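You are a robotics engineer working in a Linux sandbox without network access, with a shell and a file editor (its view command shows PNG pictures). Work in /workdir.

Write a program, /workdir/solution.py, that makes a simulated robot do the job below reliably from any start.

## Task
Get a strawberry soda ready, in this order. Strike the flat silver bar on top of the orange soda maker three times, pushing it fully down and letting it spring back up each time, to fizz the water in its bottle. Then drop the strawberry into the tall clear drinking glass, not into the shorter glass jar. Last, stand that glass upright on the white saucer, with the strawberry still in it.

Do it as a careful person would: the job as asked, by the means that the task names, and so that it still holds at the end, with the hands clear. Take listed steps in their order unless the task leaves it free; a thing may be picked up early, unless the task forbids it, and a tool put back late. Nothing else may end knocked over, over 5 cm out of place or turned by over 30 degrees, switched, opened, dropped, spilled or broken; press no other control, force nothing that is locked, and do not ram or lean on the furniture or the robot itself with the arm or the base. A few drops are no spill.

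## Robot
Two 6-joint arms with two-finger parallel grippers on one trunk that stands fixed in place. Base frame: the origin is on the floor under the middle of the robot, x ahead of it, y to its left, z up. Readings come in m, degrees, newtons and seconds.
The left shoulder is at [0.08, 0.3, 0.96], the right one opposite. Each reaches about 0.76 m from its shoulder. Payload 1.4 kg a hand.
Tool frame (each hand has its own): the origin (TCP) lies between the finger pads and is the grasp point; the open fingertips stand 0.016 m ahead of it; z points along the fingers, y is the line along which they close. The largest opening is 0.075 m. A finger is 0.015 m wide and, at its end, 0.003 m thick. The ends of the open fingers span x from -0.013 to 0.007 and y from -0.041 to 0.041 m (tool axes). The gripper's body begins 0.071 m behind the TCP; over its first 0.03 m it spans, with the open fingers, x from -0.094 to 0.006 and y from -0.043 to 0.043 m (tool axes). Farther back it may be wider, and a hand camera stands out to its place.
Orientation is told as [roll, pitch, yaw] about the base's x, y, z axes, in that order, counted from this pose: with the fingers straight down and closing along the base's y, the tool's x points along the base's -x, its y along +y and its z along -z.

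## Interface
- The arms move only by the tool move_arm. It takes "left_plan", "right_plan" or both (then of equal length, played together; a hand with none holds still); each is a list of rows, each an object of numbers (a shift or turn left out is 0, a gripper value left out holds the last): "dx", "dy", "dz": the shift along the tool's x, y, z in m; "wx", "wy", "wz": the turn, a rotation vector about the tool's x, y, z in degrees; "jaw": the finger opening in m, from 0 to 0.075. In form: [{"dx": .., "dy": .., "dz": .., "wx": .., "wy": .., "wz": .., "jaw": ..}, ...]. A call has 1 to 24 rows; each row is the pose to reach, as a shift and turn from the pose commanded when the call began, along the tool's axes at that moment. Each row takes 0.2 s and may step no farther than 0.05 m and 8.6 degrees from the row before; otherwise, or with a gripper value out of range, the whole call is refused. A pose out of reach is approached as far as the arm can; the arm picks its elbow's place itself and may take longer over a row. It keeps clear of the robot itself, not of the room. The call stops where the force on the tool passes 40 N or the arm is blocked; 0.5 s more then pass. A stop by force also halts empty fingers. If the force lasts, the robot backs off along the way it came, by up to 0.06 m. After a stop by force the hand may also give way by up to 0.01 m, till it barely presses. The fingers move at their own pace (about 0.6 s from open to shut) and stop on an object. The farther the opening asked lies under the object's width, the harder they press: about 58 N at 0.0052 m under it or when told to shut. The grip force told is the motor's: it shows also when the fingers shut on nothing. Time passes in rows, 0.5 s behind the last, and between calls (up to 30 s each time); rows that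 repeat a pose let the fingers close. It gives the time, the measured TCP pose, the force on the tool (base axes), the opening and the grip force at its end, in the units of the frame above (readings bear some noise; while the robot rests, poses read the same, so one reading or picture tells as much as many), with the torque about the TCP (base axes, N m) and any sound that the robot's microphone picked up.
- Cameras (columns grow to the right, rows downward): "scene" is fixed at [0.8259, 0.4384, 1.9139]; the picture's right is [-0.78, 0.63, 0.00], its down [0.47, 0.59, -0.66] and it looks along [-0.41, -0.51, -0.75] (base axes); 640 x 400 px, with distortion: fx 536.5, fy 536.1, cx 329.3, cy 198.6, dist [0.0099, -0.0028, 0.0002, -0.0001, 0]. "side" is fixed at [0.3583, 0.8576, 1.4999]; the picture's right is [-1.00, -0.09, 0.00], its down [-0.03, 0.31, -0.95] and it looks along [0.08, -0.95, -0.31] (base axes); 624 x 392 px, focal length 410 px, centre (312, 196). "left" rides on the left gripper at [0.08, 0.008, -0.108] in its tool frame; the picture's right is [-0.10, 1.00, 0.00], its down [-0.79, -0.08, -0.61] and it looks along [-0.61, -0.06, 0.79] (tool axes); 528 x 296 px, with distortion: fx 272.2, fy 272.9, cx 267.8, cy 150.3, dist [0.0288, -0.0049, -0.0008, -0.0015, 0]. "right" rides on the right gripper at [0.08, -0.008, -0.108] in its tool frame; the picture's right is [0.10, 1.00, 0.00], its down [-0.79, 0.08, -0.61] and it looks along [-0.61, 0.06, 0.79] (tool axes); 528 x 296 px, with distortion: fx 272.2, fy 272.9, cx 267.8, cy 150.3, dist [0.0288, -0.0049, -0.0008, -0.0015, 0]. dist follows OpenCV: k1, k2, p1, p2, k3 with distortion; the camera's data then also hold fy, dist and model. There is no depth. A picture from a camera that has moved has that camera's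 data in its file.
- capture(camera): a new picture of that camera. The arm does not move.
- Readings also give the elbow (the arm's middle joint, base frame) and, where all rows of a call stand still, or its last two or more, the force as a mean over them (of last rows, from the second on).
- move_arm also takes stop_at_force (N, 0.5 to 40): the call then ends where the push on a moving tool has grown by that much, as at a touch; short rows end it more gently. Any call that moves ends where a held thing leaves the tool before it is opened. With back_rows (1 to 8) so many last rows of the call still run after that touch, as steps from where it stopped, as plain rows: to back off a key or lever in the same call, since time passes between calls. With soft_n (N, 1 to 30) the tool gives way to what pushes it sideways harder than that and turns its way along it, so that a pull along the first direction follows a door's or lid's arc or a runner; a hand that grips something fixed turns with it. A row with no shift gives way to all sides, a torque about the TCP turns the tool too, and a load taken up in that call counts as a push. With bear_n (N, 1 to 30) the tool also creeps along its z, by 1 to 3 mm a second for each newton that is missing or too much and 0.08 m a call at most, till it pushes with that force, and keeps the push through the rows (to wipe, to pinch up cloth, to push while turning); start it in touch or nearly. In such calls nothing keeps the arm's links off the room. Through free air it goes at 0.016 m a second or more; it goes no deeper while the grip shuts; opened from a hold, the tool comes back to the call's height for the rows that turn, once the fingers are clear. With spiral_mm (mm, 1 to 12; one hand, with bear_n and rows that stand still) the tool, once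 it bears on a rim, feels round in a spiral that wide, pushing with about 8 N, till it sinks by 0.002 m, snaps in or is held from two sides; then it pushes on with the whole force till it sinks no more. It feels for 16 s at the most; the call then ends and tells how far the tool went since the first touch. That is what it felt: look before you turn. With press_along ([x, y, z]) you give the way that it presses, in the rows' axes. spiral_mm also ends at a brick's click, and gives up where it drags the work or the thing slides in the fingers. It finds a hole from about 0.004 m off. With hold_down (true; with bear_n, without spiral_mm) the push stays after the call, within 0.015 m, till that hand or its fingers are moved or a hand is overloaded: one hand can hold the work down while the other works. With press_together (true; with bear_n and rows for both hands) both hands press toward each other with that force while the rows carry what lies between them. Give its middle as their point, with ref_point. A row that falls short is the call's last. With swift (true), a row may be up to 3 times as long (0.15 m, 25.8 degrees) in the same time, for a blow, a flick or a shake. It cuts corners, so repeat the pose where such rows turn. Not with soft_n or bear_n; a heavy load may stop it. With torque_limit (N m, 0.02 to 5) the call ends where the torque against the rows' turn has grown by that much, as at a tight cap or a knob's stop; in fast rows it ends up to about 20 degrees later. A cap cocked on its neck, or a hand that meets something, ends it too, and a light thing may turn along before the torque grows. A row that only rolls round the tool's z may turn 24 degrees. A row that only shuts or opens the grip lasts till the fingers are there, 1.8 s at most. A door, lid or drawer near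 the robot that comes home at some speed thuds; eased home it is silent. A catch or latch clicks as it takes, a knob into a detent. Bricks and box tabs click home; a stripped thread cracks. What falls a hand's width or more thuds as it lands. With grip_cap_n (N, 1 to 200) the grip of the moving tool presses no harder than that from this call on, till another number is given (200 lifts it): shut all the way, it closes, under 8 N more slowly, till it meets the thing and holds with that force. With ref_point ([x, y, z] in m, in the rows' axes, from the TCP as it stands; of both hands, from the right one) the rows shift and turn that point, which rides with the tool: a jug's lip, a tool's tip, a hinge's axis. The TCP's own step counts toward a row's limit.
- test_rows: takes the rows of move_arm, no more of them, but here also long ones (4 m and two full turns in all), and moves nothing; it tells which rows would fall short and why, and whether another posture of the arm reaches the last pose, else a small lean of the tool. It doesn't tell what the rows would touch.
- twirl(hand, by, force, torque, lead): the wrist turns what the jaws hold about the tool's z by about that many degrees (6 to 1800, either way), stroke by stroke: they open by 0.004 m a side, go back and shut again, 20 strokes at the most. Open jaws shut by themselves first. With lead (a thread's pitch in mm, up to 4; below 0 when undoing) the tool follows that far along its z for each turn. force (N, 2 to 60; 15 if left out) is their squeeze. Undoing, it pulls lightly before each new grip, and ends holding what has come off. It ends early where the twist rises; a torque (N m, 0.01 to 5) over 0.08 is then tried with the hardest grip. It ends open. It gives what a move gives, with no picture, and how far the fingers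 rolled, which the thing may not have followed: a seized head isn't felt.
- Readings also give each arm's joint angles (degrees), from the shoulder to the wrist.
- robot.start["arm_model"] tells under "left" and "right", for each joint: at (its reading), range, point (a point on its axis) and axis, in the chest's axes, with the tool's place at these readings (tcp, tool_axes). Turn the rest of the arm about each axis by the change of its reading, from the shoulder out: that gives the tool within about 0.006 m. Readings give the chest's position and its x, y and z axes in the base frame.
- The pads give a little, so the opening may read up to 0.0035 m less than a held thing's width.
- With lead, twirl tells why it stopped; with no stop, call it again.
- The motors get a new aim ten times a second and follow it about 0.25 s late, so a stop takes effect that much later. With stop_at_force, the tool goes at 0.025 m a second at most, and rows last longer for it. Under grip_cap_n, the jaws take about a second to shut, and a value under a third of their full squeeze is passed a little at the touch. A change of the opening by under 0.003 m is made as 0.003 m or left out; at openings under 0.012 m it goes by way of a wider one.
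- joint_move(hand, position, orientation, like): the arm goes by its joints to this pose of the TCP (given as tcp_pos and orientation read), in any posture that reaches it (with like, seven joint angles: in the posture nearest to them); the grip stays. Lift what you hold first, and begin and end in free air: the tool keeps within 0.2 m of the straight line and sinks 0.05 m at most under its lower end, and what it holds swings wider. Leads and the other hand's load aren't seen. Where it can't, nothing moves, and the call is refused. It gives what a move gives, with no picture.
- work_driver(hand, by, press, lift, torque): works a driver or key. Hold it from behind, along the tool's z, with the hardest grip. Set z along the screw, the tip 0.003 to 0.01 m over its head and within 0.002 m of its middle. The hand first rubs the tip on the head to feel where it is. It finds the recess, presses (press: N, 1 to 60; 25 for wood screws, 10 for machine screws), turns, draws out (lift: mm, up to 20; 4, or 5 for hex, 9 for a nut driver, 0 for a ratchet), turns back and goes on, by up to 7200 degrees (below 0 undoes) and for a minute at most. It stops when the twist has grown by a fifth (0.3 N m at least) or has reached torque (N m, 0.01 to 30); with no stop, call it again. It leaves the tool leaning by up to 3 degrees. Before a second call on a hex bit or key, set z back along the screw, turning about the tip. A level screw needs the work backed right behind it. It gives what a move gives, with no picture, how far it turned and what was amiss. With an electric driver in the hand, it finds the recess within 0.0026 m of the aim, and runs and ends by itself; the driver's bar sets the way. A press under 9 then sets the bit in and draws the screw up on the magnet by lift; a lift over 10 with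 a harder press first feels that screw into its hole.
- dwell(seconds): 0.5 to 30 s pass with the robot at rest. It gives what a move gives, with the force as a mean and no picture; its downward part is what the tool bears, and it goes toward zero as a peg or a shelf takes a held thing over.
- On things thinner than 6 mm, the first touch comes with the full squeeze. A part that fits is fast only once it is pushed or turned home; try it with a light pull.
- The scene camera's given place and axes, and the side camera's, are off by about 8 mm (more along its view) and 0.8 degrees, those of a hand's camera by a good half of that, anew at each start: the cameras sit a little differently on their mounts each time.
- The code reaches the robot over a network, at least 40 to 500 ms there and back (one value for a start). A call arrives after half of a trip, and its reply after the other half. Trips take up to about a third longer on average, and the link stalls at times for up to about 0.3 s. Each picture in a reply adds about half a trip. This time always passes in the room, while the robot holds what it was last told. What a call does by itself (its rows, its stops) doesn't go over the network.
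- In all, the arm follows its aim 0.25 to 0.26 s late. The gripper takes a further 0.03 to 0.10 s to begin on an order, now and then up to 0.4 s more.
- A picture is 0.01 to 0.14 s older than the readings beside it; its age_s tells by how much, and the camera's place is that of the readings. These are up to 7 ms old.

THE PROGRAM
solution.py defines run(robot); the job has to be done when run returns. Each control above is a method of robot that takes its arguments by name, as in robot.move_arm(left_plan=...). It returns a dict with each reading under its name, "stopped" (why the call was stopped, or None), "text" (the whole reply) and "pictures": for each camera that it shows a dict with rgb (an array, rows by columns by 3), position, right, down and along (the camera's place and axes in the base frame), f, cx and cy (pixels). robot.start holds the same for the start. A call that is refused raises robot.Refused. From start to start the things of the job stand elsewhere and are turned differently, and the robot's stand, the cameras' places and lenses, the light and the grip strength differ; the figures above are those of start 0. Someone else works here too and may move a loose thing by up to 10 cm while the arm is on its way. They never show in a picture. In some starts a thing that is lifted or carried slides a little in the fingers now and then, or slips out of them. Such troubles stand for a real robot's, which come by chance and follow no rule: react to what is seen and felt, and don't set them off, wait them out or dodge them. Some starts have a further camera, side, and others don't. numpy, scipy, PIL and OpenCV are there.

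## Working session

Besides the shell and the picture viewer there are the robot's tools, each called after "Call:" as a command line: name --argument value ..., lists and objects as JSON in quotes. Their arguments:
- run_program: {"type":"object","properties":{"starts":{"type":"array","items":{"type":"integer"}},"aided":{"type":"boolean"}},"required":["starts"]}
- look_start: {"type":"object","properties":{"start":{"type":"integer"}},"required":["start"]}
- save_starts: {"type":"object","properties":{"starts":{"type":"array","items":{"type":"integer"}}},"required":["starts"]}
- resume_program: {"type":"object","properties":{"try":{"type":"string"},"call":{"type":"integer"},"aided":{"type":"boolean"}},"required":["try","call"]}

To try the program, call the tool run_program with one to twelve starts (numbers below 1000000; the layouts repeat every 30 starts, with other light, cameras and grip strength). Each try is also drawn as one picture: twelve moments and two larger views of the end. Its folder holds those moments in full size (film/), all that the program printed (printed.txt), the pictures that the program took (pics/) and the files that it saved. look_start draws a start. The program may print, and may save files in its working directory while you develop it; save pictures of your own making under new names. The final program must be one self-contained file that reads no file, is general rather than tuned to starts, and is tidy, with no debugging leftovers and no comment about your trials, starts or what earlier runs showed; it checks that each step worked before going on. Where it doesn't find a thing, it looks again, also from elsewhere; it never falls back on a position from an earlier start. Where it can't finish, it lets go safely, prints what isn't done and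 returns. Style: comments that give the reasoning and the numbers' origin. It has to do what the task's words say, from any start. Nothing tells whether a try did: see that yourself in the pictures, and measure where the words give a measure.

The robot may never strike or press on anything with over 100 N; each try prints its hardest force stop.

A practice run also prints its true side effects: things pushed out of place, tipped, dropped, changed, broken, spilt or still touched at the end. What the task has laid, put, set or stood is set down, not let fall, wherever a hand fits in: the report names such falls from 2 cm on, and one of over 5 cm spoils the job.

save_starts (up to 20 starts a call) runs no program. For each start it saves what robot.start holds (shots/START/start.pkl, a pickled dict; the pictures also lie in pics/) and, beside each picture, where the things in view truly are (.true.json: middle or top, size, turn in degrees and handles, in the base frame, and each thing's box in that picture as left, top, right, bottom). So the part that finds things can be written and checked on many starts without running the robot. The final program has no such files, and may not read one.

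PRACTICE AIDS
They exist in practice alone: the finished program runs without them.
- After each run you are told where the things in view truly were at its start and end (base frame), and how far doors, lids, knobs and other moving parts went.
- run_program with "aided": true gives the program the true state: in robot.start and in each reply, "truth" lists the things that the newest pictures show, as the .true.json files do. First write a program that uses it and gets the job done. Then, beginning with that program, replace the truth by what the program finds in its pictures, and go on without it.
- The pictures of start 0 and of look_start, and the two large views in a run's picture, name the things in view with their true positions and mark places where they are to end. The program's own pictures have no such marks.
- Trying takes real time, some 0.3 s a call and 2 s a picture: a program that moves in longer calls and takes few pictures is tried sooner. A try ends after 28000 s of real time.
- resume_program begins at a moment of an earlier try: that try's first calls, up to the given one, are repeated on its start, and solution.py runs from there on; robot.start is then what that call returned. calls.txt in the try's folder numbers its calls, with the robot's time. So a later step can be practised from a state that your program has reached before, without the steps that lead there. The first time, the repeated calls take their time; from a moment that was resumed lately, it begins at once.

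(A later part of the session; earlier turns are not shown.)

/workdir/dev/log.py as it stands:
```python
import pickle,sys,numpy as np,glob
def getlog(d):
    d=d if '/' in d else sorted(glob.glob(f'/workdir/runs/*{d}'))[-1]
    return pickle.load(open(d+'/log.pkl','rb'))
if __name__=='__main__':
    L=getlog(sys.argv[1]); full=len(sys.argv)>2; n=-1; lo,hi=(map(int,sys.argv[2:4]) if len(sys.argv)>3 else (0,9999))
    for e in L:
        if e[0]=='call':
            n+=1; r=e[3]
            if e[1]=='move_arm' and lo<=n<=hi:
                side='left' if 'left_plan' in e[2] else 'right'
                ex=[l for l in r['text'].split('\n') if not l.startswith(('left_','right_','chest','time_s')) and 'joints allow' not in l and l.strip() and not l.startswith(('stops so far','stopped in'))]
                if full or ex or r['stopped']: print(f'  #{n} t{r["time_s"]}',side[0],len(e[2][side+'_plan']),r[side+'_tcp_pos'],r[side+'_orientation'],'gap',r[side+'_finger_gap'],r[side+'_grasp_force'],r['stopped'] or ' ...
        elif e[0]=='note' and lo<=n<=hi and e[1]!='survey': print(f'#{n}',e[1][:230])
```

```bash
cd /workdir/dev && python3 summ.py 051; python3 log.py 051_start66 85 180 | cut -c1-230; echo; python3 - <<'EOF'
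from log import *
L=getlog('/workdir/runs/051_start72'); calls=[e for e in L if e[0]=='call']; n=-1
for e in L:
    if e[0]=='call': n+=1
    elif e[0]=='note' and e[1].startswith(('lowest','straddle','berry plan')): print(n,e[1])
    elif e[0]=='note' and e[1].startswith('strawberry gap'):
        s='left' if 'left_plan' in calls[n][2] else 'right'
        for k in range(n-6,n+14):
            c=calls[k]; r=c[3]
            if c[1]!='move_arm': continue
            print(k, r['time_s'], r[s+'_tcp_pos'], r[s+'_orientation'], r[s+'_finger_gap'], r[s+'_grasp_force'], r[s+'_force'], [ (t['centre'],t.get('tilt')) for t in r.get('truth',[]) if t['name']=='strawberry'])
EOF
```

```text
051_start57 177 calls; lever 7.3 7.3 7.3 | final [-8, 3, 49] nudged [] 
    #98 strawberry gap 0.0245; #137 glass gap 0.0656; #175 on saucer? 0.0051 cpu 53
051_start58 170 calls; lever 7.3 7.3 7.3 | final [4, -5, 48] nudged [] 
    #94 strawberry gap 0.0238; #132 glass gap 0.0641; #168 on saucer? 0.0076 cpu 50
051_start59 201 calls; lever 7.3 7.3 7.3 | final [5, 1, 48] nudged [] 
    #81 SETBACK the strawberry isn't where it was; #112 strawberry gap 0.0247; #121 SETBACK the glass isn't where it was; #162 glass gap 0.0655; #199 on saucer? 0.0049 cpu 50
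051_start60 166 calls; lever 2.2 7.3 2.1 7.3 1.7 | final [-3, 2, 49] nudged [] 
    #50 STOP the arm was blocked (hand on something outside); #55 STOP the arm was blocked (hand on something outside); #60 STOP the arm was blocked (hand on something outside); #96 strawberry gap 0.0248; #134 glass gap 0.0625; #164 on saucer? 0.0022 cpu 44
051_start61 175 calls; lever 1.7 7.3 7.3 7.3 1.8 | final [3, 1, 49] nudged [] 
    #50 STOP the arm was blocked (hand on something outside); #60 STOP the arm was blocked (hand on something outside); #71 SETBACK the strawberry isn't where it was; #96 strawberry gap 0.0243; #142 glass gap 0.0627; #173 on saucer? 0.0018 cpu 52
051_start62 158 calls; lever 1.9 7.3 1.9 7.3 1.8 | final [3, 1, 48] nudged [] 
    #50 STOP the arm was blocked (hand on something outside); #56 STOP the arm was blocked (hand on something outside); #61 STOP the arm was blocked (hand on something outside); #87 strawberry gap 0.0243; #121 glass gap 0.0650; #156 on saucer? 0.0034 cpu 51
051_start66 178 calls; lever 2.1 2.1 2.3 | final [10, -234, 44] nudged [(149, [-7, 5, 3])] 
    #52 STOP the arm was blocked (hand on something outside); #58 STOP the arm was blocked; #59 SETBACK stopped in row 1 (left hand): the arm was ; #70 STOP the arm was blocked (hand on something outside); #77 STOP the arm was blocked (hand on something outside); #105 strawberry gap 0.0246; #147 glass gap 0.0642; #156 SETBACK the glass has slid in the fingers Not done: stand the glass on the saucer (no hand can get at the saucer). cpu 48
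051_start72 172 calls; lever 1.6 7.3 7.3 7.3 1.6 | final [5, -1, 49] nudged [] 
    #54 STOP the arm was blocked (hand on something outside); #66 STOP the arm was blocked (hand on something outside); #92 strawberry gap 0.0249; #136 glass gap 0.0675; #170 on saucer? 0.0067 cpu 44
#85 strawberry [[[0.4440, 0.2740, 0.8810], 0.7800, 1.0000]] true [0.459, 0.263, 0.905]
#85 berry plan left [-3.9471, 20.0000] -3.9471
  #86 t131.6 l 2 [0.4206, 0.2728, 1.0565] [0.1, -17.5, -4.1] gap 0.0486 0.0  
  #87 t133.0 l 4 [0.4225, 0.2735, 0.9487] [0.1, -17.7, -4.0] gap 0.0486 0.1  
#88 strawberry [[[0.4540, 0.2680, 0.8830], 0.7600, 1.0000]] true [0.459, 0.263, 0.905]
  #89 t134.2 l 2 [0.4383, 0.2714, 0.9292] [0.1, -17.9, -4.2] gap 0.0486 0.0  
  #90 t135.0 l 1 [0.441, 0.2702, 0.9249] [0.1, -17.7, -4.2] gap 0.0486 0.0  
#91 strawberry [[[0.4570, 0.2650, 0.8830], 0.7500, 1.0000]] true [0.459, 0.263, 0.905]
  #92 t136.0 l 1 [0.4543, 0.2639, 0.9138] [-0.1, -17.7, -4.2] gap 0.0486 0.1  
  #93 t136.8 l 1 [0.4577, 0.2631, 0.9136] [-0.1, -18.5, -4.2] gap 0.0486 0.0  
  #94 t137.6 l 1 [0.4596, 0.2628, 0.9105] [-0.2, -18.8, -4.2] gap 0.0486 0.0  
  #95 t138.4 l 1 [0.4577, 0.2626, 0.906] [-0.2, -18.6, -4.2] gap 0.0486 0.0  
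  #96 t139.2 l 1 [0.458, 0.2627, 0.9035] [-0.2, -18.8, -4.2] gap 0.0486 0.1  
  #97 t140.1 l 1 [0.4574, 0.2629, 0.9009] [-0.2, -18.7, -4.2] gap 0.0486 0.1  
  #98 t140.9 l 1 [0.4575, 0.2627, 0.9007] [0.1, -18.8, -4.3] gap 0.0486 0.0  
#98 lowest [0.0038, -0.0022, -0.0026] -0.0107
  #99 t141.7 l 1 [0.4575, 0.2631, 0.9008] [0.1, -18.8, -4.2] gap 0.0486 0.0  
  #100 t142.5 l 1 [0.4575, 0.2637, 0.9011] [0.1, -18.8, -4.1] gap 0.0486 0.1  
  #101 t143.3 l 1 [0.4574, 0.2633, 0.901] [0.1, -18.8, -4.2] gap 0.0486 0.0  
  #102 t144.1 l 1 [0.4572, 0.2629, 0.9009] [0.1, -18.8, -4.2] gap 0.0486 0.1  
  #103 t144.9 l 1 [0.4569, 0.2634, 0.9011] [0.1, -18.6, -4.2] gap 0.0486 0.1  
  #104 t145.7 l 1 [0.4571, 0.2633, 0.9022] [0.1, -18.6, -4.2] gap 0.0486 0.0  
#104 straddle [0.0034, -0.0016, -0.0011]
  #105 t148.1 l 1 [0.4574, 0.2633, 0.9024] [0.1, -18.7, -4.2] gap 0.0246 4.9  
#105 strawberry gap 0.0246
  #106 t149.3 l 3 [0.4562, 0.2634, 0.9241] [0.1, -17.3, -4.2] gap 0.0246 4.9  
  #107 t150.9 l 5 [0.4556, 0.2641, 1.0565] [0.1, -15.9, -4.1] gap 0.0246 5.1  
  #108 t152.3 l 4 [0.4591, 0.1485, 1.0553] [-0.5, -22.8, -20.3] gap 0.0246 5.4  
#109 glass [[[0.5430, 0.1110, 0.8730], 0.5200, 0.7300], [[0.5400, 0.1130, 0.8780], 0.5000, 0.6900]] true [0.55, 0.098, 0.945]
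  #110 t154.8 l 4 [0.5453, 0.1114, 1.0642] [-0.9, -38.1, -20.5] gap 0.0246 5.1  
  #111 t156.0 l 3 [0.5461, 0.1092, 1.0136] [-0.9, -37.3, -20.7] gap 0.0246 4.9  
  #112 t156.8 l 1 [0.5453, 0.1078, 1.0157] [-0.9, -37.2, -20.8] gap 0.0246 5.3  
  #113 t157.8 l 1 [0.546, 0.1093, 1.0262] [-0.9, -37.7, -20.7] gap 0.0246 5.3  
  #114 t158.6 l 1 [0.5456, 0.109, 1.026] [-0.9, -37.7, -20.8] gap 0.0246 4.9  
  #115 t159.4 l 1 [0.5438, 0.1092, 1.0215] [-0.9, -37.2, -20.8] gap 0.0246 5.3  
#116 glass [[[0.5460, 0.1100, 0.8810], 0.3300, 0.5300], [[0.5450, 0.1110, 0.9100], 0.2700, 0.5800]] true [0.55, 0.098, 0.945]
  #117 t161.1 l 1 [0.5463, 0.108, 1.0415] [-0.9, -38.7, -20.8] gap 0.0246 5.4  
  #118 t162.0 l 1 [0.5454, 0.1082, 1.0353] [-0.9, -38.3, -20.8] gap 0.0246 5.4  
  #119 t163.0 l 1 [0.5455, 0.1085, 1.0351] [-0.9, -38.2, -20.8] gap 0.0396 0.1  ['heard: thud']
  #120 t164.4 l 4 [0.4435, 0.1502, 1.0523] [-0.6, -24.2, -21.1] gap 0.0747 0.0  
#121 glass [[[0.5430, 0.1140, 0.8740], 0.7000, 1.0000], [[0.5390, 0.1140, 0.9110], 0.4400, 0.9500]] true [0.55, 0.098, 0.945]
#121 in glass? 0.0102 0.7414
  #122 t166.0 l 1 [0.4527, 0.1471, 1.0566] [-0.5, -18.6, -21.0] gap 0.0747 0.1  
#123 glass [[[0.5400, 0.1160, 0.8720], 0.6800, 1.0000], [[0.5410, 0.1160, 0.8720], 0.6800, 1.0000]] true [0.55, 0.098, 0.945]
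#123 in glass? 0.0087 0.7281
  #124 t169.1 l 8 [0.3996, 0.3797, 1.054] [0.6, -13.3, 12.8] gap 0.0747 0.1  
#125 saucer [[[0.4760, 0.3950, 0.8750], 0.6300, 1.0000], [[0.4760, 0.3950, 0.8750], 0.6300, 1.0000]] true [0.492, 0.396, 0.902]
  #126 t171.9 l 8 [0.4026, 0.3788, 1.0567] [1.1, -53.7, 11.9] gap 0.0747 0.1  
  #127 t173.3 l 4 [0.4015, 0.38, 0.9565] [1.0, -54.2, 12.1] gap 0.0747 0.1  
#128 saucer [[[0.4890, 0.3960, 0.8620], 0.5600, 0.9000], [[0.4840, 0.3930, 0.8660], 0.4600, 0.8300]] true [0.492, 0.396, 0.902]
  #129 t175.3 l 4 [0.4011, 0.3799, 1.0559] [0.8, -53.6, 12.3] gap 0.0747 0.0  
  #130 t177.8 l 9 [0.4551, 0.152, 1.0596] [0.0, -19.9, -20.5] gap 0.0747 0.0  
#131 glass [[[0.5420, 0.1130, 0.8780], 0.6900, 1.0000], [[0.5050, 0.1240, 0.9050], 0.2300, 0.9900]] true [0.55, 0.098, 0.945]
  #132 t180.7 l 7 [0.4817, 0.1383, 1.0514] [-0.6, -53.3, -20.5] gap 0.0747 0.1  
  #133 t182.1 l 4 [0.4775, 0.1378, 0.9487] [-0.7, -54.3, -20.7] gap 0.0747 0.1  
#134 glass [[[0.5510, 0.1070, 0.8670], 0.6300, 1.0000], [[0.5620, 0.0370, 0.8850], 0.2400, 0.6900]] true [0.55, 0.098, 0.945]
  #135 t184.0 l 2 [0.5002, 0.1247, 0.9217] [-0.6, -53.3, -21.1] gap 0.0747 0.0  
  #136 t184.8 l 1 [0.508, 0.1213, 0.9317] [-0.6, -54.4, -21.1] gap 0.0747 0.2  
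  #137 t185.6 l 1 [0.5085, 0.1226, 0.9317] [-0.6, -54.4, -21.0] gap 0.0747 0.1  
  #138 t186.4 l 1 [0.5069, 0.122, 0.9295] [-0.6, -54.3, -21.1] gap 0.0747 0.1  
  #139 t187.2 l 1 [0.5041, 0.1234, 0.9255] [-0.6, -53.7, -21.0] gap 0.0747 0.1  
  #140 t188.0 l 1 [0.504, 0.1238, 0.9253] [-0.6, -53.7, -21.0] gap 0.0747 0.0  
#141 glass [[[0.5480, 0.1070, 0.8690], 0.5000, 1.0000], [[0.5300, 0.1190, 0.8800], 0.3100, 0.8100]] true [0.55, 0.098, 0.945]
  #142 t189.8 l 1 [0.5177, 0.1198, 0.9347] [-0.6, -54.6, -20.9] gap 0.0747 0.0  
  #143 t190.6 l 1 [0.5177, 0.1195, 0.9329] [-0.6, -54.4, -20.9] gap 0.0747 0.1  
  #144 t191.3 l 1 [0.5177, 0.1198, 0.93] [-0.6, -54.0, -20.9] gap 0.0747 0.0  
#145 glass [[[0.5440, 0.1130, 0.8670], 0.4500, 0.9800], [[0.6420, 0.0500, 0.9000], 0.3000, 1.0000]] true [0.55, 0.098, 0.945]
  #146 t193.2 l 2 [0.5474, 0.1078, 0.9278] [-0.6, -54.4, -20.9] gap 0.0747 0.0  
  #147 t194.5 l 1 [0.5485, 0.1072, 0.928] [-0.6, -54.3, -21.1] gap 0.0642 21.8  
#147 glass gap 0.0642
#148 watch 0.0000 [0.0532, 0.0, 0.0307] 0.0642
  #149 t195.6 l 2 [0.5398, 0.1111, 0.9337] [-0.5, -49.2, -21.2] gap 0.0642 21.9  
  #150 t196.6 l 2 [0.549, 0.1084, 0.9643] [0.0, -53.6, -21.3] gap 0.0642 21.8  
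#151 watch -0.0004 [0.0535, 0.0, 0.031] 0.0642
  #152 t198.0 l 3 [0.5008, 0.1101, 0.9794] [1.9, -55.7, -18.1] gap 0.0642 21.8  
  #153 t198.9 l 1 [0.4924, 0.1131, 0.965] [0.6, -53.9, -15.8] gap 0.0642 21.5  
#154 watch -0.0012 [0.0545, -0.0, 0.0317] 0.0642
  #155 t200.3 l 3 [0.4946, 0.1661, 0.9678] [-0.7, -54.5, -9.5] gap 0.0642 22.0  
#156 watch -0.0117 [0.064, 0.0001, 0.0384] 0.0642
#156 SETBACK the glass has slid in the fingers
#157 watch -0.0001 [0.0641, 0.0001, 0.0385] 0.0642
  #158 t201.5 l 1 [0.4936, 0.1656, 0.9718] [-0.3, -54.0, -9.8] gap 0.0642 21.8  
#159 watch 0.0002 [0.064, 0.0001, 0.0384] 0.0642
#160 watch 0.0000 [0.064, 0.0001, 0.0384] 0.0642
  #161 t202.6 l 1 [0.494, 0.1667, 0.9718] [-0.1, -54.0, -9.9] gap 0.0642 22.1  
  #162 t203.4 l 1 [0.497, 0.1684, 0.9673] [-0.1, -55.6, -9.9] gap 0.0642 21.0  
  #163 t204.2 l 1 [0.4954, 0.1683, 0.9608] [0.2, -54.8, -10.2] gap 0.0642 21.9  
#163 lower 0.0205 [0.0116, -0.0028, 0.0132] [-10.0366, 54.8002] 0.0642
  #164 t205.0 l 1 [0.4963, 0.1677, 0.9559] [0.2, -54.3, -10.3] gap 0.0642 22.1  
#164 lower 0.0156 [0.0107, -0.0025, 0.0111] [-10.1376, 54.3002] 0.0642
  #165 t205.8 l 1 [0.4936, 0.1684, 0.9478] [0.3, -53.9, -10.4] gap 0.0642 22.1  
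#165 lower 0.0075 [0.0126, -0.0029, 0.0122] [-10.1576, 53.9005] 0.0642
  #166 t206.7 l 1 [0.4949, 0.1678, 0.9397] [0.1, -54.2, -10.2] gap 0.0642 21.9  
#166 lower -0.0006 [0.0131, -0.0027, 0.0133] [-10.1189, 54.2001] 0.0642
  #167 t207.7 l 1 [0.4952, 0.1679, 0.9337] [0.0, -54.2, -10.2] gap 0.0642 21.1  
#167 lower -0.0066 [0.0133, -0.0026, 0.0123] [-10.2000, 54.2000] 0.0642
  #168 t208.5 l 1 [0.4964, 0.1679, 0.9284] [0.0, -54.7, -10.1] gap 0.0642 21.9  
#168 lower -0.0119 [0.0124, -0.0025, 0.0106] [-10.1000, 54.7000] 0.0642
  #169 t209.3 l 1 [0.4989, 0.1654, 0.9281] [-0.6, -56.1, -9.6] gap 0.0642 21.2  
#169 lower -0.0122 [0.0089, 0.0001, 0.0039] [-10.0980, 56.1019] 0.0642
  #170 t210.1 l 1 [0.4992, 0.1667, 0.9276] [-0.5, -56.1, -9.7] gap 0.0642 21.1  
#170 lower -0.0127 [0.0051, 0.0014, -0.0026] [-10.1150, 56.1013] 0.0642
  #171 t211.0 l 1 [0.5002, 0.1667, 0.9272] [-0.4, -55.9, -9.8] gap 0.0639 20.8  
#171 lower -0.0131 [0.0004, 0.0027, -0.0092] [-10.1312, 55.9009] 0.0639
  #172 t212.0 l 1 [0.4992, 0.1673, 0.9262] [-0.3, -55.6, -9.8] gap 0.075 0.0  
  #173 t213.8 l 6 [0.4321, 0.1806, 0.9195] [-0.3, -54.3, -9.7] gap 0.075 0.1  
  #174 t215.4 l 5 [0.4312, 0.1812, 1.0506] [0.0, -53.0, -9.9] gap 0.075 0.1  
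  #175 t217.4 l 7 [0.3981, 0.1955, 1.0565] [0.0, -19.2, -16.8] gap 0.075 0.1  
#176 glass [[[0.4920, 0.1760, 0.8790], 0.6400, 0.9600], [[0.4920, 0.1760, 0.8790], 0.6400, 0.9600]] true [0.503, 0.161, 0.945]
#176 in glass? 0.0112 0.7464
  #177 t219.7 l 4 [0.304, 0.2263, 1.1139] [-0.1, -24.6, -17.1] gap 0.075 0.0  
  #178 t221.7 l 7 [0.2643, 0.4426, 1.1145] [0.9, -24.0, 35.3] gap 0.075 0.1  

74 berry plan left [-11.7330, 20.0000] -11.7330
88 lowest [0.0026, -0.001, -0.0044] -0.0002
91 straddle [0.0026, -0.0004, -0.0026]
86 132.7 [0.5643, 0.1938, 0.9158] [0.2, -19.4, -12.1] 0.0489 0.0 [-7.9, 1.8, -1.6] [([0.568, 0.193, 0.905], 0)]
87 133.6 [0.5652, 0.1937, 0.9104] [0.2, -19.5, -12.1] 0.0489 0.2 [8.9, -1.2, 1.9] [([0.568, 0.193, 0.905], 0)]
88 134.4 [0.5651, 0.1932, 0.909] [0.2, -19.5, -12.1] 0.0489 0.0 [9.0, -1.8, 4.6] [([0.568, 0.193, 0.905], 0)]
89 135.3 [0.565, 0.1936, 0.9088] [0.2, -19.5, -12.1] 0.0489 0.1 [0.4, 0.4, 0.7] [([0.568, 0.193, 0.905], 0)]
90 136.2 [0.5648, 0.1936, 0.9089] [0.2, -19.5, -12.1] 0.0489 0.0 [-4.3, 1.7, -0.5] [([0.568, 0.193, 0.905], 0)]
91 137.0 [0.5651, 0.1938, 0.9108] [0.2, -19.6, -12.1] 0.0489 0.0 [-6.4, 0.5, -1.7] [([0.568, 0.193, 0.905], 0)]
92 139.5 [0.5652, 0.1936, 0.9109] [0.2, -19.6, -11.9] 0.0249 4.7 [-0.8, -0.6, -0.4] [([0.568, 0.194, 0.906], 0)]
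93 140.8 [0.5676, 0.1935, 0.9438] [0.2, -20.2, -11.9] 0.0249 4.0 [-0.1, 0.0, 0.3] [([0.57, 0.193, 0.938], 1)]
94 142.9 [0.5665, 0.1941, 1.0571] [0.1, -34.0, -11.9] 0.0234 17.2 [-9.0, 0.3, -5.0] [([0.571, 0.195, 1.05], 17)]
95 145.0 [0.4342, 0.055, 1.0562] [0.0, -23.9, -33.4] 0.0225 5.7 [-2.7, 2.1, -3.7] [([0.439, 0.056, 1.048], 11)]
97 147.2 [0.501, 0.0126, 1.0711] [-0.1, -39.0, -33.2] 0.0225 5.6 [-10.0, 5.8, -7.3] [([0.506, 0.012, 1.063], 21)]
98 148.3 [0.5001, 0.0132, 1.0305] [-0.1, -38.3, -33.2] 0.0225 4.8 [8.2, -5.9, 4.6] [([0.505, 0.013, 1.021], 21)]
99 149.2 [0.4987, 0.0142, 1.0321] [-0.1, -38.0, -33.2] 0.0225 5.6 [-0.3, 0.0, -2.2] [([0.504, 0.014, 1.023], 20)]
100 150.0 [0.4993, 0.0159, 1.0453] [-0.1, -38.9, -33.1] 0.0225 5.3 [-0.8, 0.5, -2.2] [([0.505, 0.015, 1.036], 21)]
101 150.9 [0.4992, 0.0158, 1.0453] [-0.1, -38.9, -33.1] 0.0225 5.3 [4.9, -2.2, 2.1] [([0.505, 0.016, 1.036], 21)]
102 151.8 [0.4986, 0.0165, 1.0361] [-0.1, -38.2, -33.1] 0.0225 5.8 [9.1, -6.7, 5.1] [([0.504, 0.016, 1.027], 21)]
103 152.6 [0.4986, 0.0156, 1.0365] [-0.1, -38.3, -33.1] 0.0225 5.4 [-1.9, 0.0, -3.0] [([0.504, 0.016, 1.028], 21)]
105 154.5 [0.4955, 0.0176, 1.0424] [-0.1, -38.2, -33.1] 0.0225 5.1 [3.6, -1.6, -0.2] [([0.501, 0.018, 1.033], 21)]
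```

```bash
cd /workdir/dev; wc -l p*.py; cat p0_head.py p3_arm.py
```

```text
   48 p0_head.py
  110 p1_vis.py
  282 p2_find.py
  242 p3_arm.py
  635 p4_job.py
 1317 total
"""Fizz the water, drop the strawberry into the glass, stand the glass on the saucer.

The fixed cameras only tell roughly where to look. The arms are soft and their readings are off
by up to a centimetre, so every touch is aimed from the camera on the hand that makes it.
Lengths are in m, in the base frame unless said otherwise.
"""
import contextlib
import itertools
from dataclasses import dataclass

import cv2
import numpy as np
from scipy.spatial.transform import Rotation

UP = np.array([0.0, 0.0, 1.0])

# Sizes of the kitchen and its things, as measured.
COUNTER = 0.89
GLASS_HEIGHT, GLASS_RADIUS, GLASS_FLOOR = 0.11, 0.036, 0.008
JAR_HEIGHT = 0.085
SAUCER_HEIGHT, SAUCER_RADIUS, SAUCER_FLOOR = 0.023, 0.07, 0.005
BERRY_RADIUS = 0.0135

# Where each arm's upright first axis meets the height of its shoulder.
BASES = {"left": np.array([0.06, 0.3, 0.96]), "right": np.array([0.06, -0.3, 0.96])}


def unit(vectors):
    return vectors / (np.linalg.norm(vectors, axis=-1, keepdims=True) + 1e-12)


def flat(vector):
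    return vector * [1.0, 1.0, 0.0]


def apart(a, b):
    """Distance as seen from above."""
    return np.linalg.norm(flat(a - b), axis=-1)


def spread_over(start, end, count):
    """A column of evenly spread values that keeps half a step off both ends."""
    return start + (end - start) * ((np.arange(count) + 0.5) / count)[:, None]


def in_working_area(places):
    """Ahead of the robot's stand, and no farther than a slanted hand reaches at the counter."""
    return (places[..., 0] > 0.25) & (np.minimum(*(apart(places, base) for base in BASES.values())) < 0.69)


# ---------------------------------------------------------------------------------------------
# The arms. A hand's pose is (place of the TCP, tool axes as columns).
# ---------------------------------------------------------------------------------------------

FINGERS_DOWN = np.diag([-1.0, 1.0, -1.0])
CAMERA_AT = np.array([0.08, 0.0, -0.108])  # tool frame
TRAVEL_HEIGHT = 1.055                      # of the TCP: the fingertips pass 0.04 over the glass
WIDE_OPEN = 0.075

# From the robot's arm_model: first axis to shoulder, upper arm, forearm (set off from the elbow's
# zero by BEND), the link between the wrist's pitch and yaw, and that yaw axis in the tool frame.
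SHOULDER, UPPER_ARM, FOREARM, BEND, WRIST_LINK = 0.02, 0.264, 0.2522, np.radians(13.76), 0.074
WRIST_AT = np.array([-0.0438, 0.0, -0.1664])
# Joint ranges, less room for the corrections that come on top of a plan. The elbow's least angle
# keeps the arm from being stretched straight.
JOINTS_LOW = np.radians([-100, -70, 35, -83, -75, -108])
JOINTS_HIGH = np.radians([100, 105, 163, 83, 75, 108])

# One finger as the hand's camera sees it: (x, y beyond its inner face, z) in the tool frame.
FINGER_INNER = np.array([(-0.004, 0.0004, 0.016), (-0.013, -0.0012, 0.0), (-0.024, -0.0004, -0.0125),
                         (-0.035, 0.0012, -0.025), (-0.06, 0.0016, -0.04)])
FINGER_OUTER = np.array([(0.004, 0.0046, 0.015), (0.0045, 0.0066, 0.0), (0.005, 0.0122, -0.02),
                         (0.006, 0.0198, -0.04)])
FINGER_TIP = np.array([(0.003, 0.0, 0.016), (0.003, 0.003, 0.016)])
FINGER_ROOT = np.array([(x, y, -0.06) for x in (0.007, -0.08) for y in (0.0, 0.026)])


def toward(heading):
    return np.array([np.cos(np.radians(heading)), np.sin(np.radians(heading)), 0.0])


def attitude(heading, tilt):
    """Tool axes with a level grip, the fingers raised by `tilt` degrees from down toward `heading`."""
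    return Rotation.from_euler("ZY", [heading, -tilt], degrees=True).as_matrix() @ FINGERS_DOWN


def heading_and_tilt(axes):
    heading = np.degrees(np.arctan2(-axes[0, 1], axes[1, 1]))
    return heading, np.degrees(np.arctan2(axes[:, 2] @ toward(heading), -axes[2, 2]))


def turn_between(axes, other):
    """The rotation vector from one set of axes to another, in the former."""
    return Rotation.from_matrix(axes.T @ other).as_rotvec()


def straight(start, end, pace):
    """Poses on a straight line, at most `pace` apart and turning 190 degrees for each m of it."""
    turn = turn_between(start[1], end[1])
    count = int(np.ceil(max(np.linalg.norm(end[0] - start[0]), 0.3 * np.linalg.norm(turn), 1e-6) / pace))
    return [(start[0] + part * (end[0] - start[0]), start[1] @ Rotation.from_rotvec(part * turn).as_matrix())
            for part in np.arange(1, count + 1) / count]


def along(corners, count):
    """Evenly spaced points of a broken line."""
    way = np.r_[0, np.cumsum(np.linalg.norm(np.diff(corners, axis=0), axis=1))]
    return np.stack([np.interp(np.linspace(0, way[-1], count), way, column) for column in corners.T], 1)


def on_fingers(points, gap):
    """Points of the one finger, placed on each of the two."""
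    return [(points + [0, gap / 2, 0]) * [1, hand, 1] for hand in (1, -1)]


def hand_points(gap):
    """Points all over the hand, in the tool frame: fingers, body and wrist, camera on its stalk."""
    finger = np.vstack([along(FINGER_INNER, 9), along(FINGER_OUTER, 7), FINGER_ROOT])
    body = list(itertools.product(np.linspace(-0.094, 0.006, 6), np.linspace(-0.05, 0.05, 5), (-0.071, -0.1, -0.14)))
    stalk = along(np.array([(0.0, 0.0, -0.12), CAMERA_AT]), 5)
    return np.vstack([*on_fingers(finger, gap), body, stalk, block(CAMERA_AT - 0.02, CAMERA_AT + 0.02, 0.01)])


class Setback(Exception):
    """This attempt has failed; the step starts again from a fresh look."""


class Arm:
    """One arm. Its joints are soft, so it keeps apart what it was told (aim) and where it is."""

    def __init__(self, robot, side):
        self.robot, self.side, self.base = robot, side, BASES[side]
        self.outward = 1 if side == "left" else -1
        self.mount_error = np.zeros(3)  # where the camera sits, less where it is said to; tool frame
        self.load = None                # the name of what it holds
        self.read(robot.start)
        self.aim = self.place, self.axes

    def read(self, reply):
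        self.place = np.array(reply[self.side + "_tcp_pos"], float)
        self.axes = Rotation.from_euler("xyz", reply[self.side + "_orientation"], degrees=True).as_matrix() @ FINGERS_DOWN
        self.gap = reply[self.side + "_finger_gap"]

    # Geometry

    def heading_to(self, place):
        return np.degrees(np.arctan2(place[1] - self.base[1], place[0] - self.base[0]))

    def joints(self, place, axes):
        """Joint angles for a pose, elbow up. Beyond reach, those of the stretched arm."""
        wrist, fingers = place + axes @ WRIST_AT - self.base, axes[:, 2]
        out = unit(flat(wrist))
        across = np.cross(UP, out)
        pitch = np.arctan2(fingers @ out, fingers[2]) % (2 * np.pi)
        link = np.sin(pitch) * out + np.cos(pitch) * UP
        ahead, above = wrist @ out - WRIST_LINK * np.sin(pitch) - SHOULDER, wrist[2] - WRIST_LINK * np.cos(pitch)
        elbow = np.arccos(np.clip((ahead ** 2 + above ** 2 - UPPER_ARM ** 2 - FOREARM ** 2)
                                  / (2 * UPPER_ARM * FOREARM), -1, 1))
        shoulder = np.arctan2(ahead, above) - np.arctan2(FOREARM * np.sin(elbow), UPPER_ARM + FOREARM * np.cos(elbow))
        yaw = np.arcsin(np.clip(fingers @ across, -1, 1))
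        unrolled = across * np.cos(yaw) - link * np.sin(yaw)
        roll = np.arctan2(np.cross(unrolled, axes[:, 1]) @ fingers, unrolled @ axes[:, 1])
        return np.array([np.arctan2(out[1], out[0]), shoulder, elbow + BEND, pitch - shoulder - elbow - BEND, yaw, roll])

    def pose_at(self, joints):
        swing, shoulder, elbow, wrist, yaw, roll = joints
        out = toward(np.degrees(swing))
        upper, fore, link = (np.sin(angle) * out + np.cos(angle) * UP
                             for angle in (shoulder, shoulder + elbow - BEND, shoulder + elbow + wrist))
        fingers = link * np.cos(yaw) + np.cross(UP, out) * np.sin(yaw)
        unrolled = np.cross(UP, out) * np.cos(yaw) - link * np.sin(yaw)
        closing = unrolled * np.cos(roll) + np.cross(fingers, unrolled) * np.sin(roll)
        axes = np.stack([np.cross(closing, fingers), closing, fingers], 1)
        return self.base + SHOULDER * out + UPPER_ARM * upper + FOREARM * fore + WRIST_LINK * link - axes @ WRIST_AT, axes

    def reaches(self, place, axes):
        joints = self.joints(place, axes)
        return bool(np.all((JOINTS_LOW < joints) & (joints < JOINTS_HIGH)))

    def steepest(self, place, heading, least_tilt):
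        """The pose here with the least tilt that is in reach (raised fingers reach farther), or None."""
        poses = ((place, attitude(heading, tilt)) for tilt in np.arange(least_tilt, 121, 5))
        return next((pose for pose in poses if self.reaches(*pose)), None)

    def over(self, place, axes):
        """The pose at travelling height straight above this one, or None."""
        heading, tilt = heading_and_tilt(axes)
        return (self.steepest(flat(place) + TRAVEL_HEIGHT * UP, heading, tilt)
                or self.steepest(flat(place) + TRAVEL_HEIGHT * UP, self.heading_to(place), 20))

    def drawn_in(self, heading):
        """A pose from which the arm can swing round clear of all that stands on the counter."""
        return self.base + 0.25 * toward(heading) + 0.15 * UP, attitude(heading, 25)

    # Moving

    def follow(self, poses, jaw=None, **options):
        """Aim at the poses in turn, and give the last reply. Only a blow may end in a stop."""
        for first in range(0, len(poses), 24):
            batch, (origin, axes) = poses[first:first + 24], self.aim
            rows = [dict(zip(("dx", "dy", "dz", "wx", "wy", "wz"),
                             map(float, [*axes.T @ (place - origin), *np.degrees(turn_between(axes, turned))])),
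                         **({} if jaw is None else {"jaw": float(jaw)})) for place, turned in batch]
            reply = self.robot.move_arm(**{self.side + "_plan": rows}, **options)
            self.read(reply)
            # After a stop, or a row that fell short, the robot aims at where the hand has got to.
            cut_short = reply["stopped"] or "out of reach" in reply["text"]
            self.aim = (self.place, self.axes) if cut_short else batch[-1]
            if self.load and (self.gap < self.held_gap - 0.01 or "left the tool" in (reply["stopped"] or "")):
                lost, self.load = self.load, None
                raise Setback(f"the {lost} slipped out of the fingers")
            if reply["stopped"] and not options.get("swift"):
                raise Setback(reply["stopped"])
        return reply

    def hang_free(self):
        """In free air a hand rests within 0.008 and 0.025 rad of its aim; any more is our error since a stop."""
        turn = Rotation.from_rotvec(np.clip(turn_between(self.axes, self.aim[1]), -0.025, 0.025))
        self.aim = self.place + np.clip(self.aim[0] - self.place, -0.008, 0.008), self.axes @ turn.as_matrix()

    def line(self, place, axes, pace=0.03, **options):
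        return self.follow(straight(self.aim, (place, axes), pace), **options)

    def swing(self, place, axes, pace=0.04, **options):
        """Go by even turns of the joints: unlike a straight line, that never leaves the arm's reach."""
        start, end = self.joints(*self.aim), self.joints(place, axes)
        for count in itertools.count(1):
            poses = [self.aim] + [self.pose_at(joints) for joints in np.linspace(start, end, count + 1)[1:]]
            if all(len(straight(a, b, pace)) == 1 for a, b in zip(poses, poses[1:])):
                return self.follow(poses[1:], **options)

    def glide(self, place, axes, **options):
        """Go straight, which keeps the height and stays over the counter, if all the way is in reach."""
        in_reach = all(self.reaches(*pose) for pose in straight(self.aim, (place, axes), 0.03))
        return (self.line if in_reach else self.swing)(place, axes, **options)

    def shift(self, place, axes=None, pace=0.02, **options):
        """Move the aim by what the hand lacks to this pose, which makes up for its sag."""
        turned = self.aim[1] if axes is None else axes @ self.axes.T @ self.aim[1]
        return self.line(self.aim[0] + place - self.place, turned, pace, **options)

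    def settle(self, place, axes=None, within=0.002):
        """Shift till the hand is there. Friction swallows small moves, but a turn back may go twice too far."""
        lack = np.zeros(3)
        for _ in range(6):
            before, lack = lack, place - self.place
            if np.linalg.norm(lack) > within:
                self.shift(self.place + (lack / 2 if lack @ before < 0 else lack), axes)

    def grip(self, name, force, least, most):
        """Shut the fingers on a thing whose width is between `least` and `most`."""
        self.follow([self.aim], 0.0, grip_cap_n=force)
        note(name, 'gap', self.gap)  #DEV
        if not least < self.gap < most:
            raise Setback(f"the fingers missed the {name}")
        self.load, self.held_gap = name, self.gap

    def release(self, jaw):
        self.load = None
        self.follow([self.aim], jaw)

    # Seeing

    def snapshot(self):
        return self.robot.capture(camera=self.side)["pictures"][self.side], self.place, self.axes, self.gap

    def view(self, picture, place, axes, gap):
        picture = {**picture, "position": picture["position"] + axes @ self.mount_error}
        view = View(picture, doubt=0.055)  # the hand is turned 2 to 6 degrees off its reading
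        for finger in on_fingers(np.vstack([FINGER_INNER, FINGER_OUTER, FINGER_ROOT]), gap):
            view.hide(place + finger @ axes.T)
        return view

    def look(self):
        return self.view(*self.snapshot())

    def calibrate(self, snapshots):
        """Find where the camera sits on the hand, from the edges of the dark fingers."""
        views = [(View(picture), *rest) for picture, *rest in snapshots]
        edges = ((along(FINGER_INNER, 16), (0, 1, 0)), (along(FINGER_OUTER, 20), (0, -1, 0)),
                 (along(FINGER_TIP, 3), (0, 0, -1)))

        def score(errors, width):
            steps = [view.step("light", view.edge(place + (points - errors[:, None]) @ axes.T,
                                                  axes @ (np.array(inward) * [1, hand, 1])), width)
                     for view, place, axes, gap in views for curve, inward in edges
                     for hand, points in zip((1, -1), on_fingers(curve, gap))]
            return np.tanh(-np.nan_to_num(np.hstack(steps)) / 0.8).mean(1)

        self.mount_error = refine(score, [np.zeros(3)], [0.006] * 3, [8, 4, 2, 1.5])[0]
```

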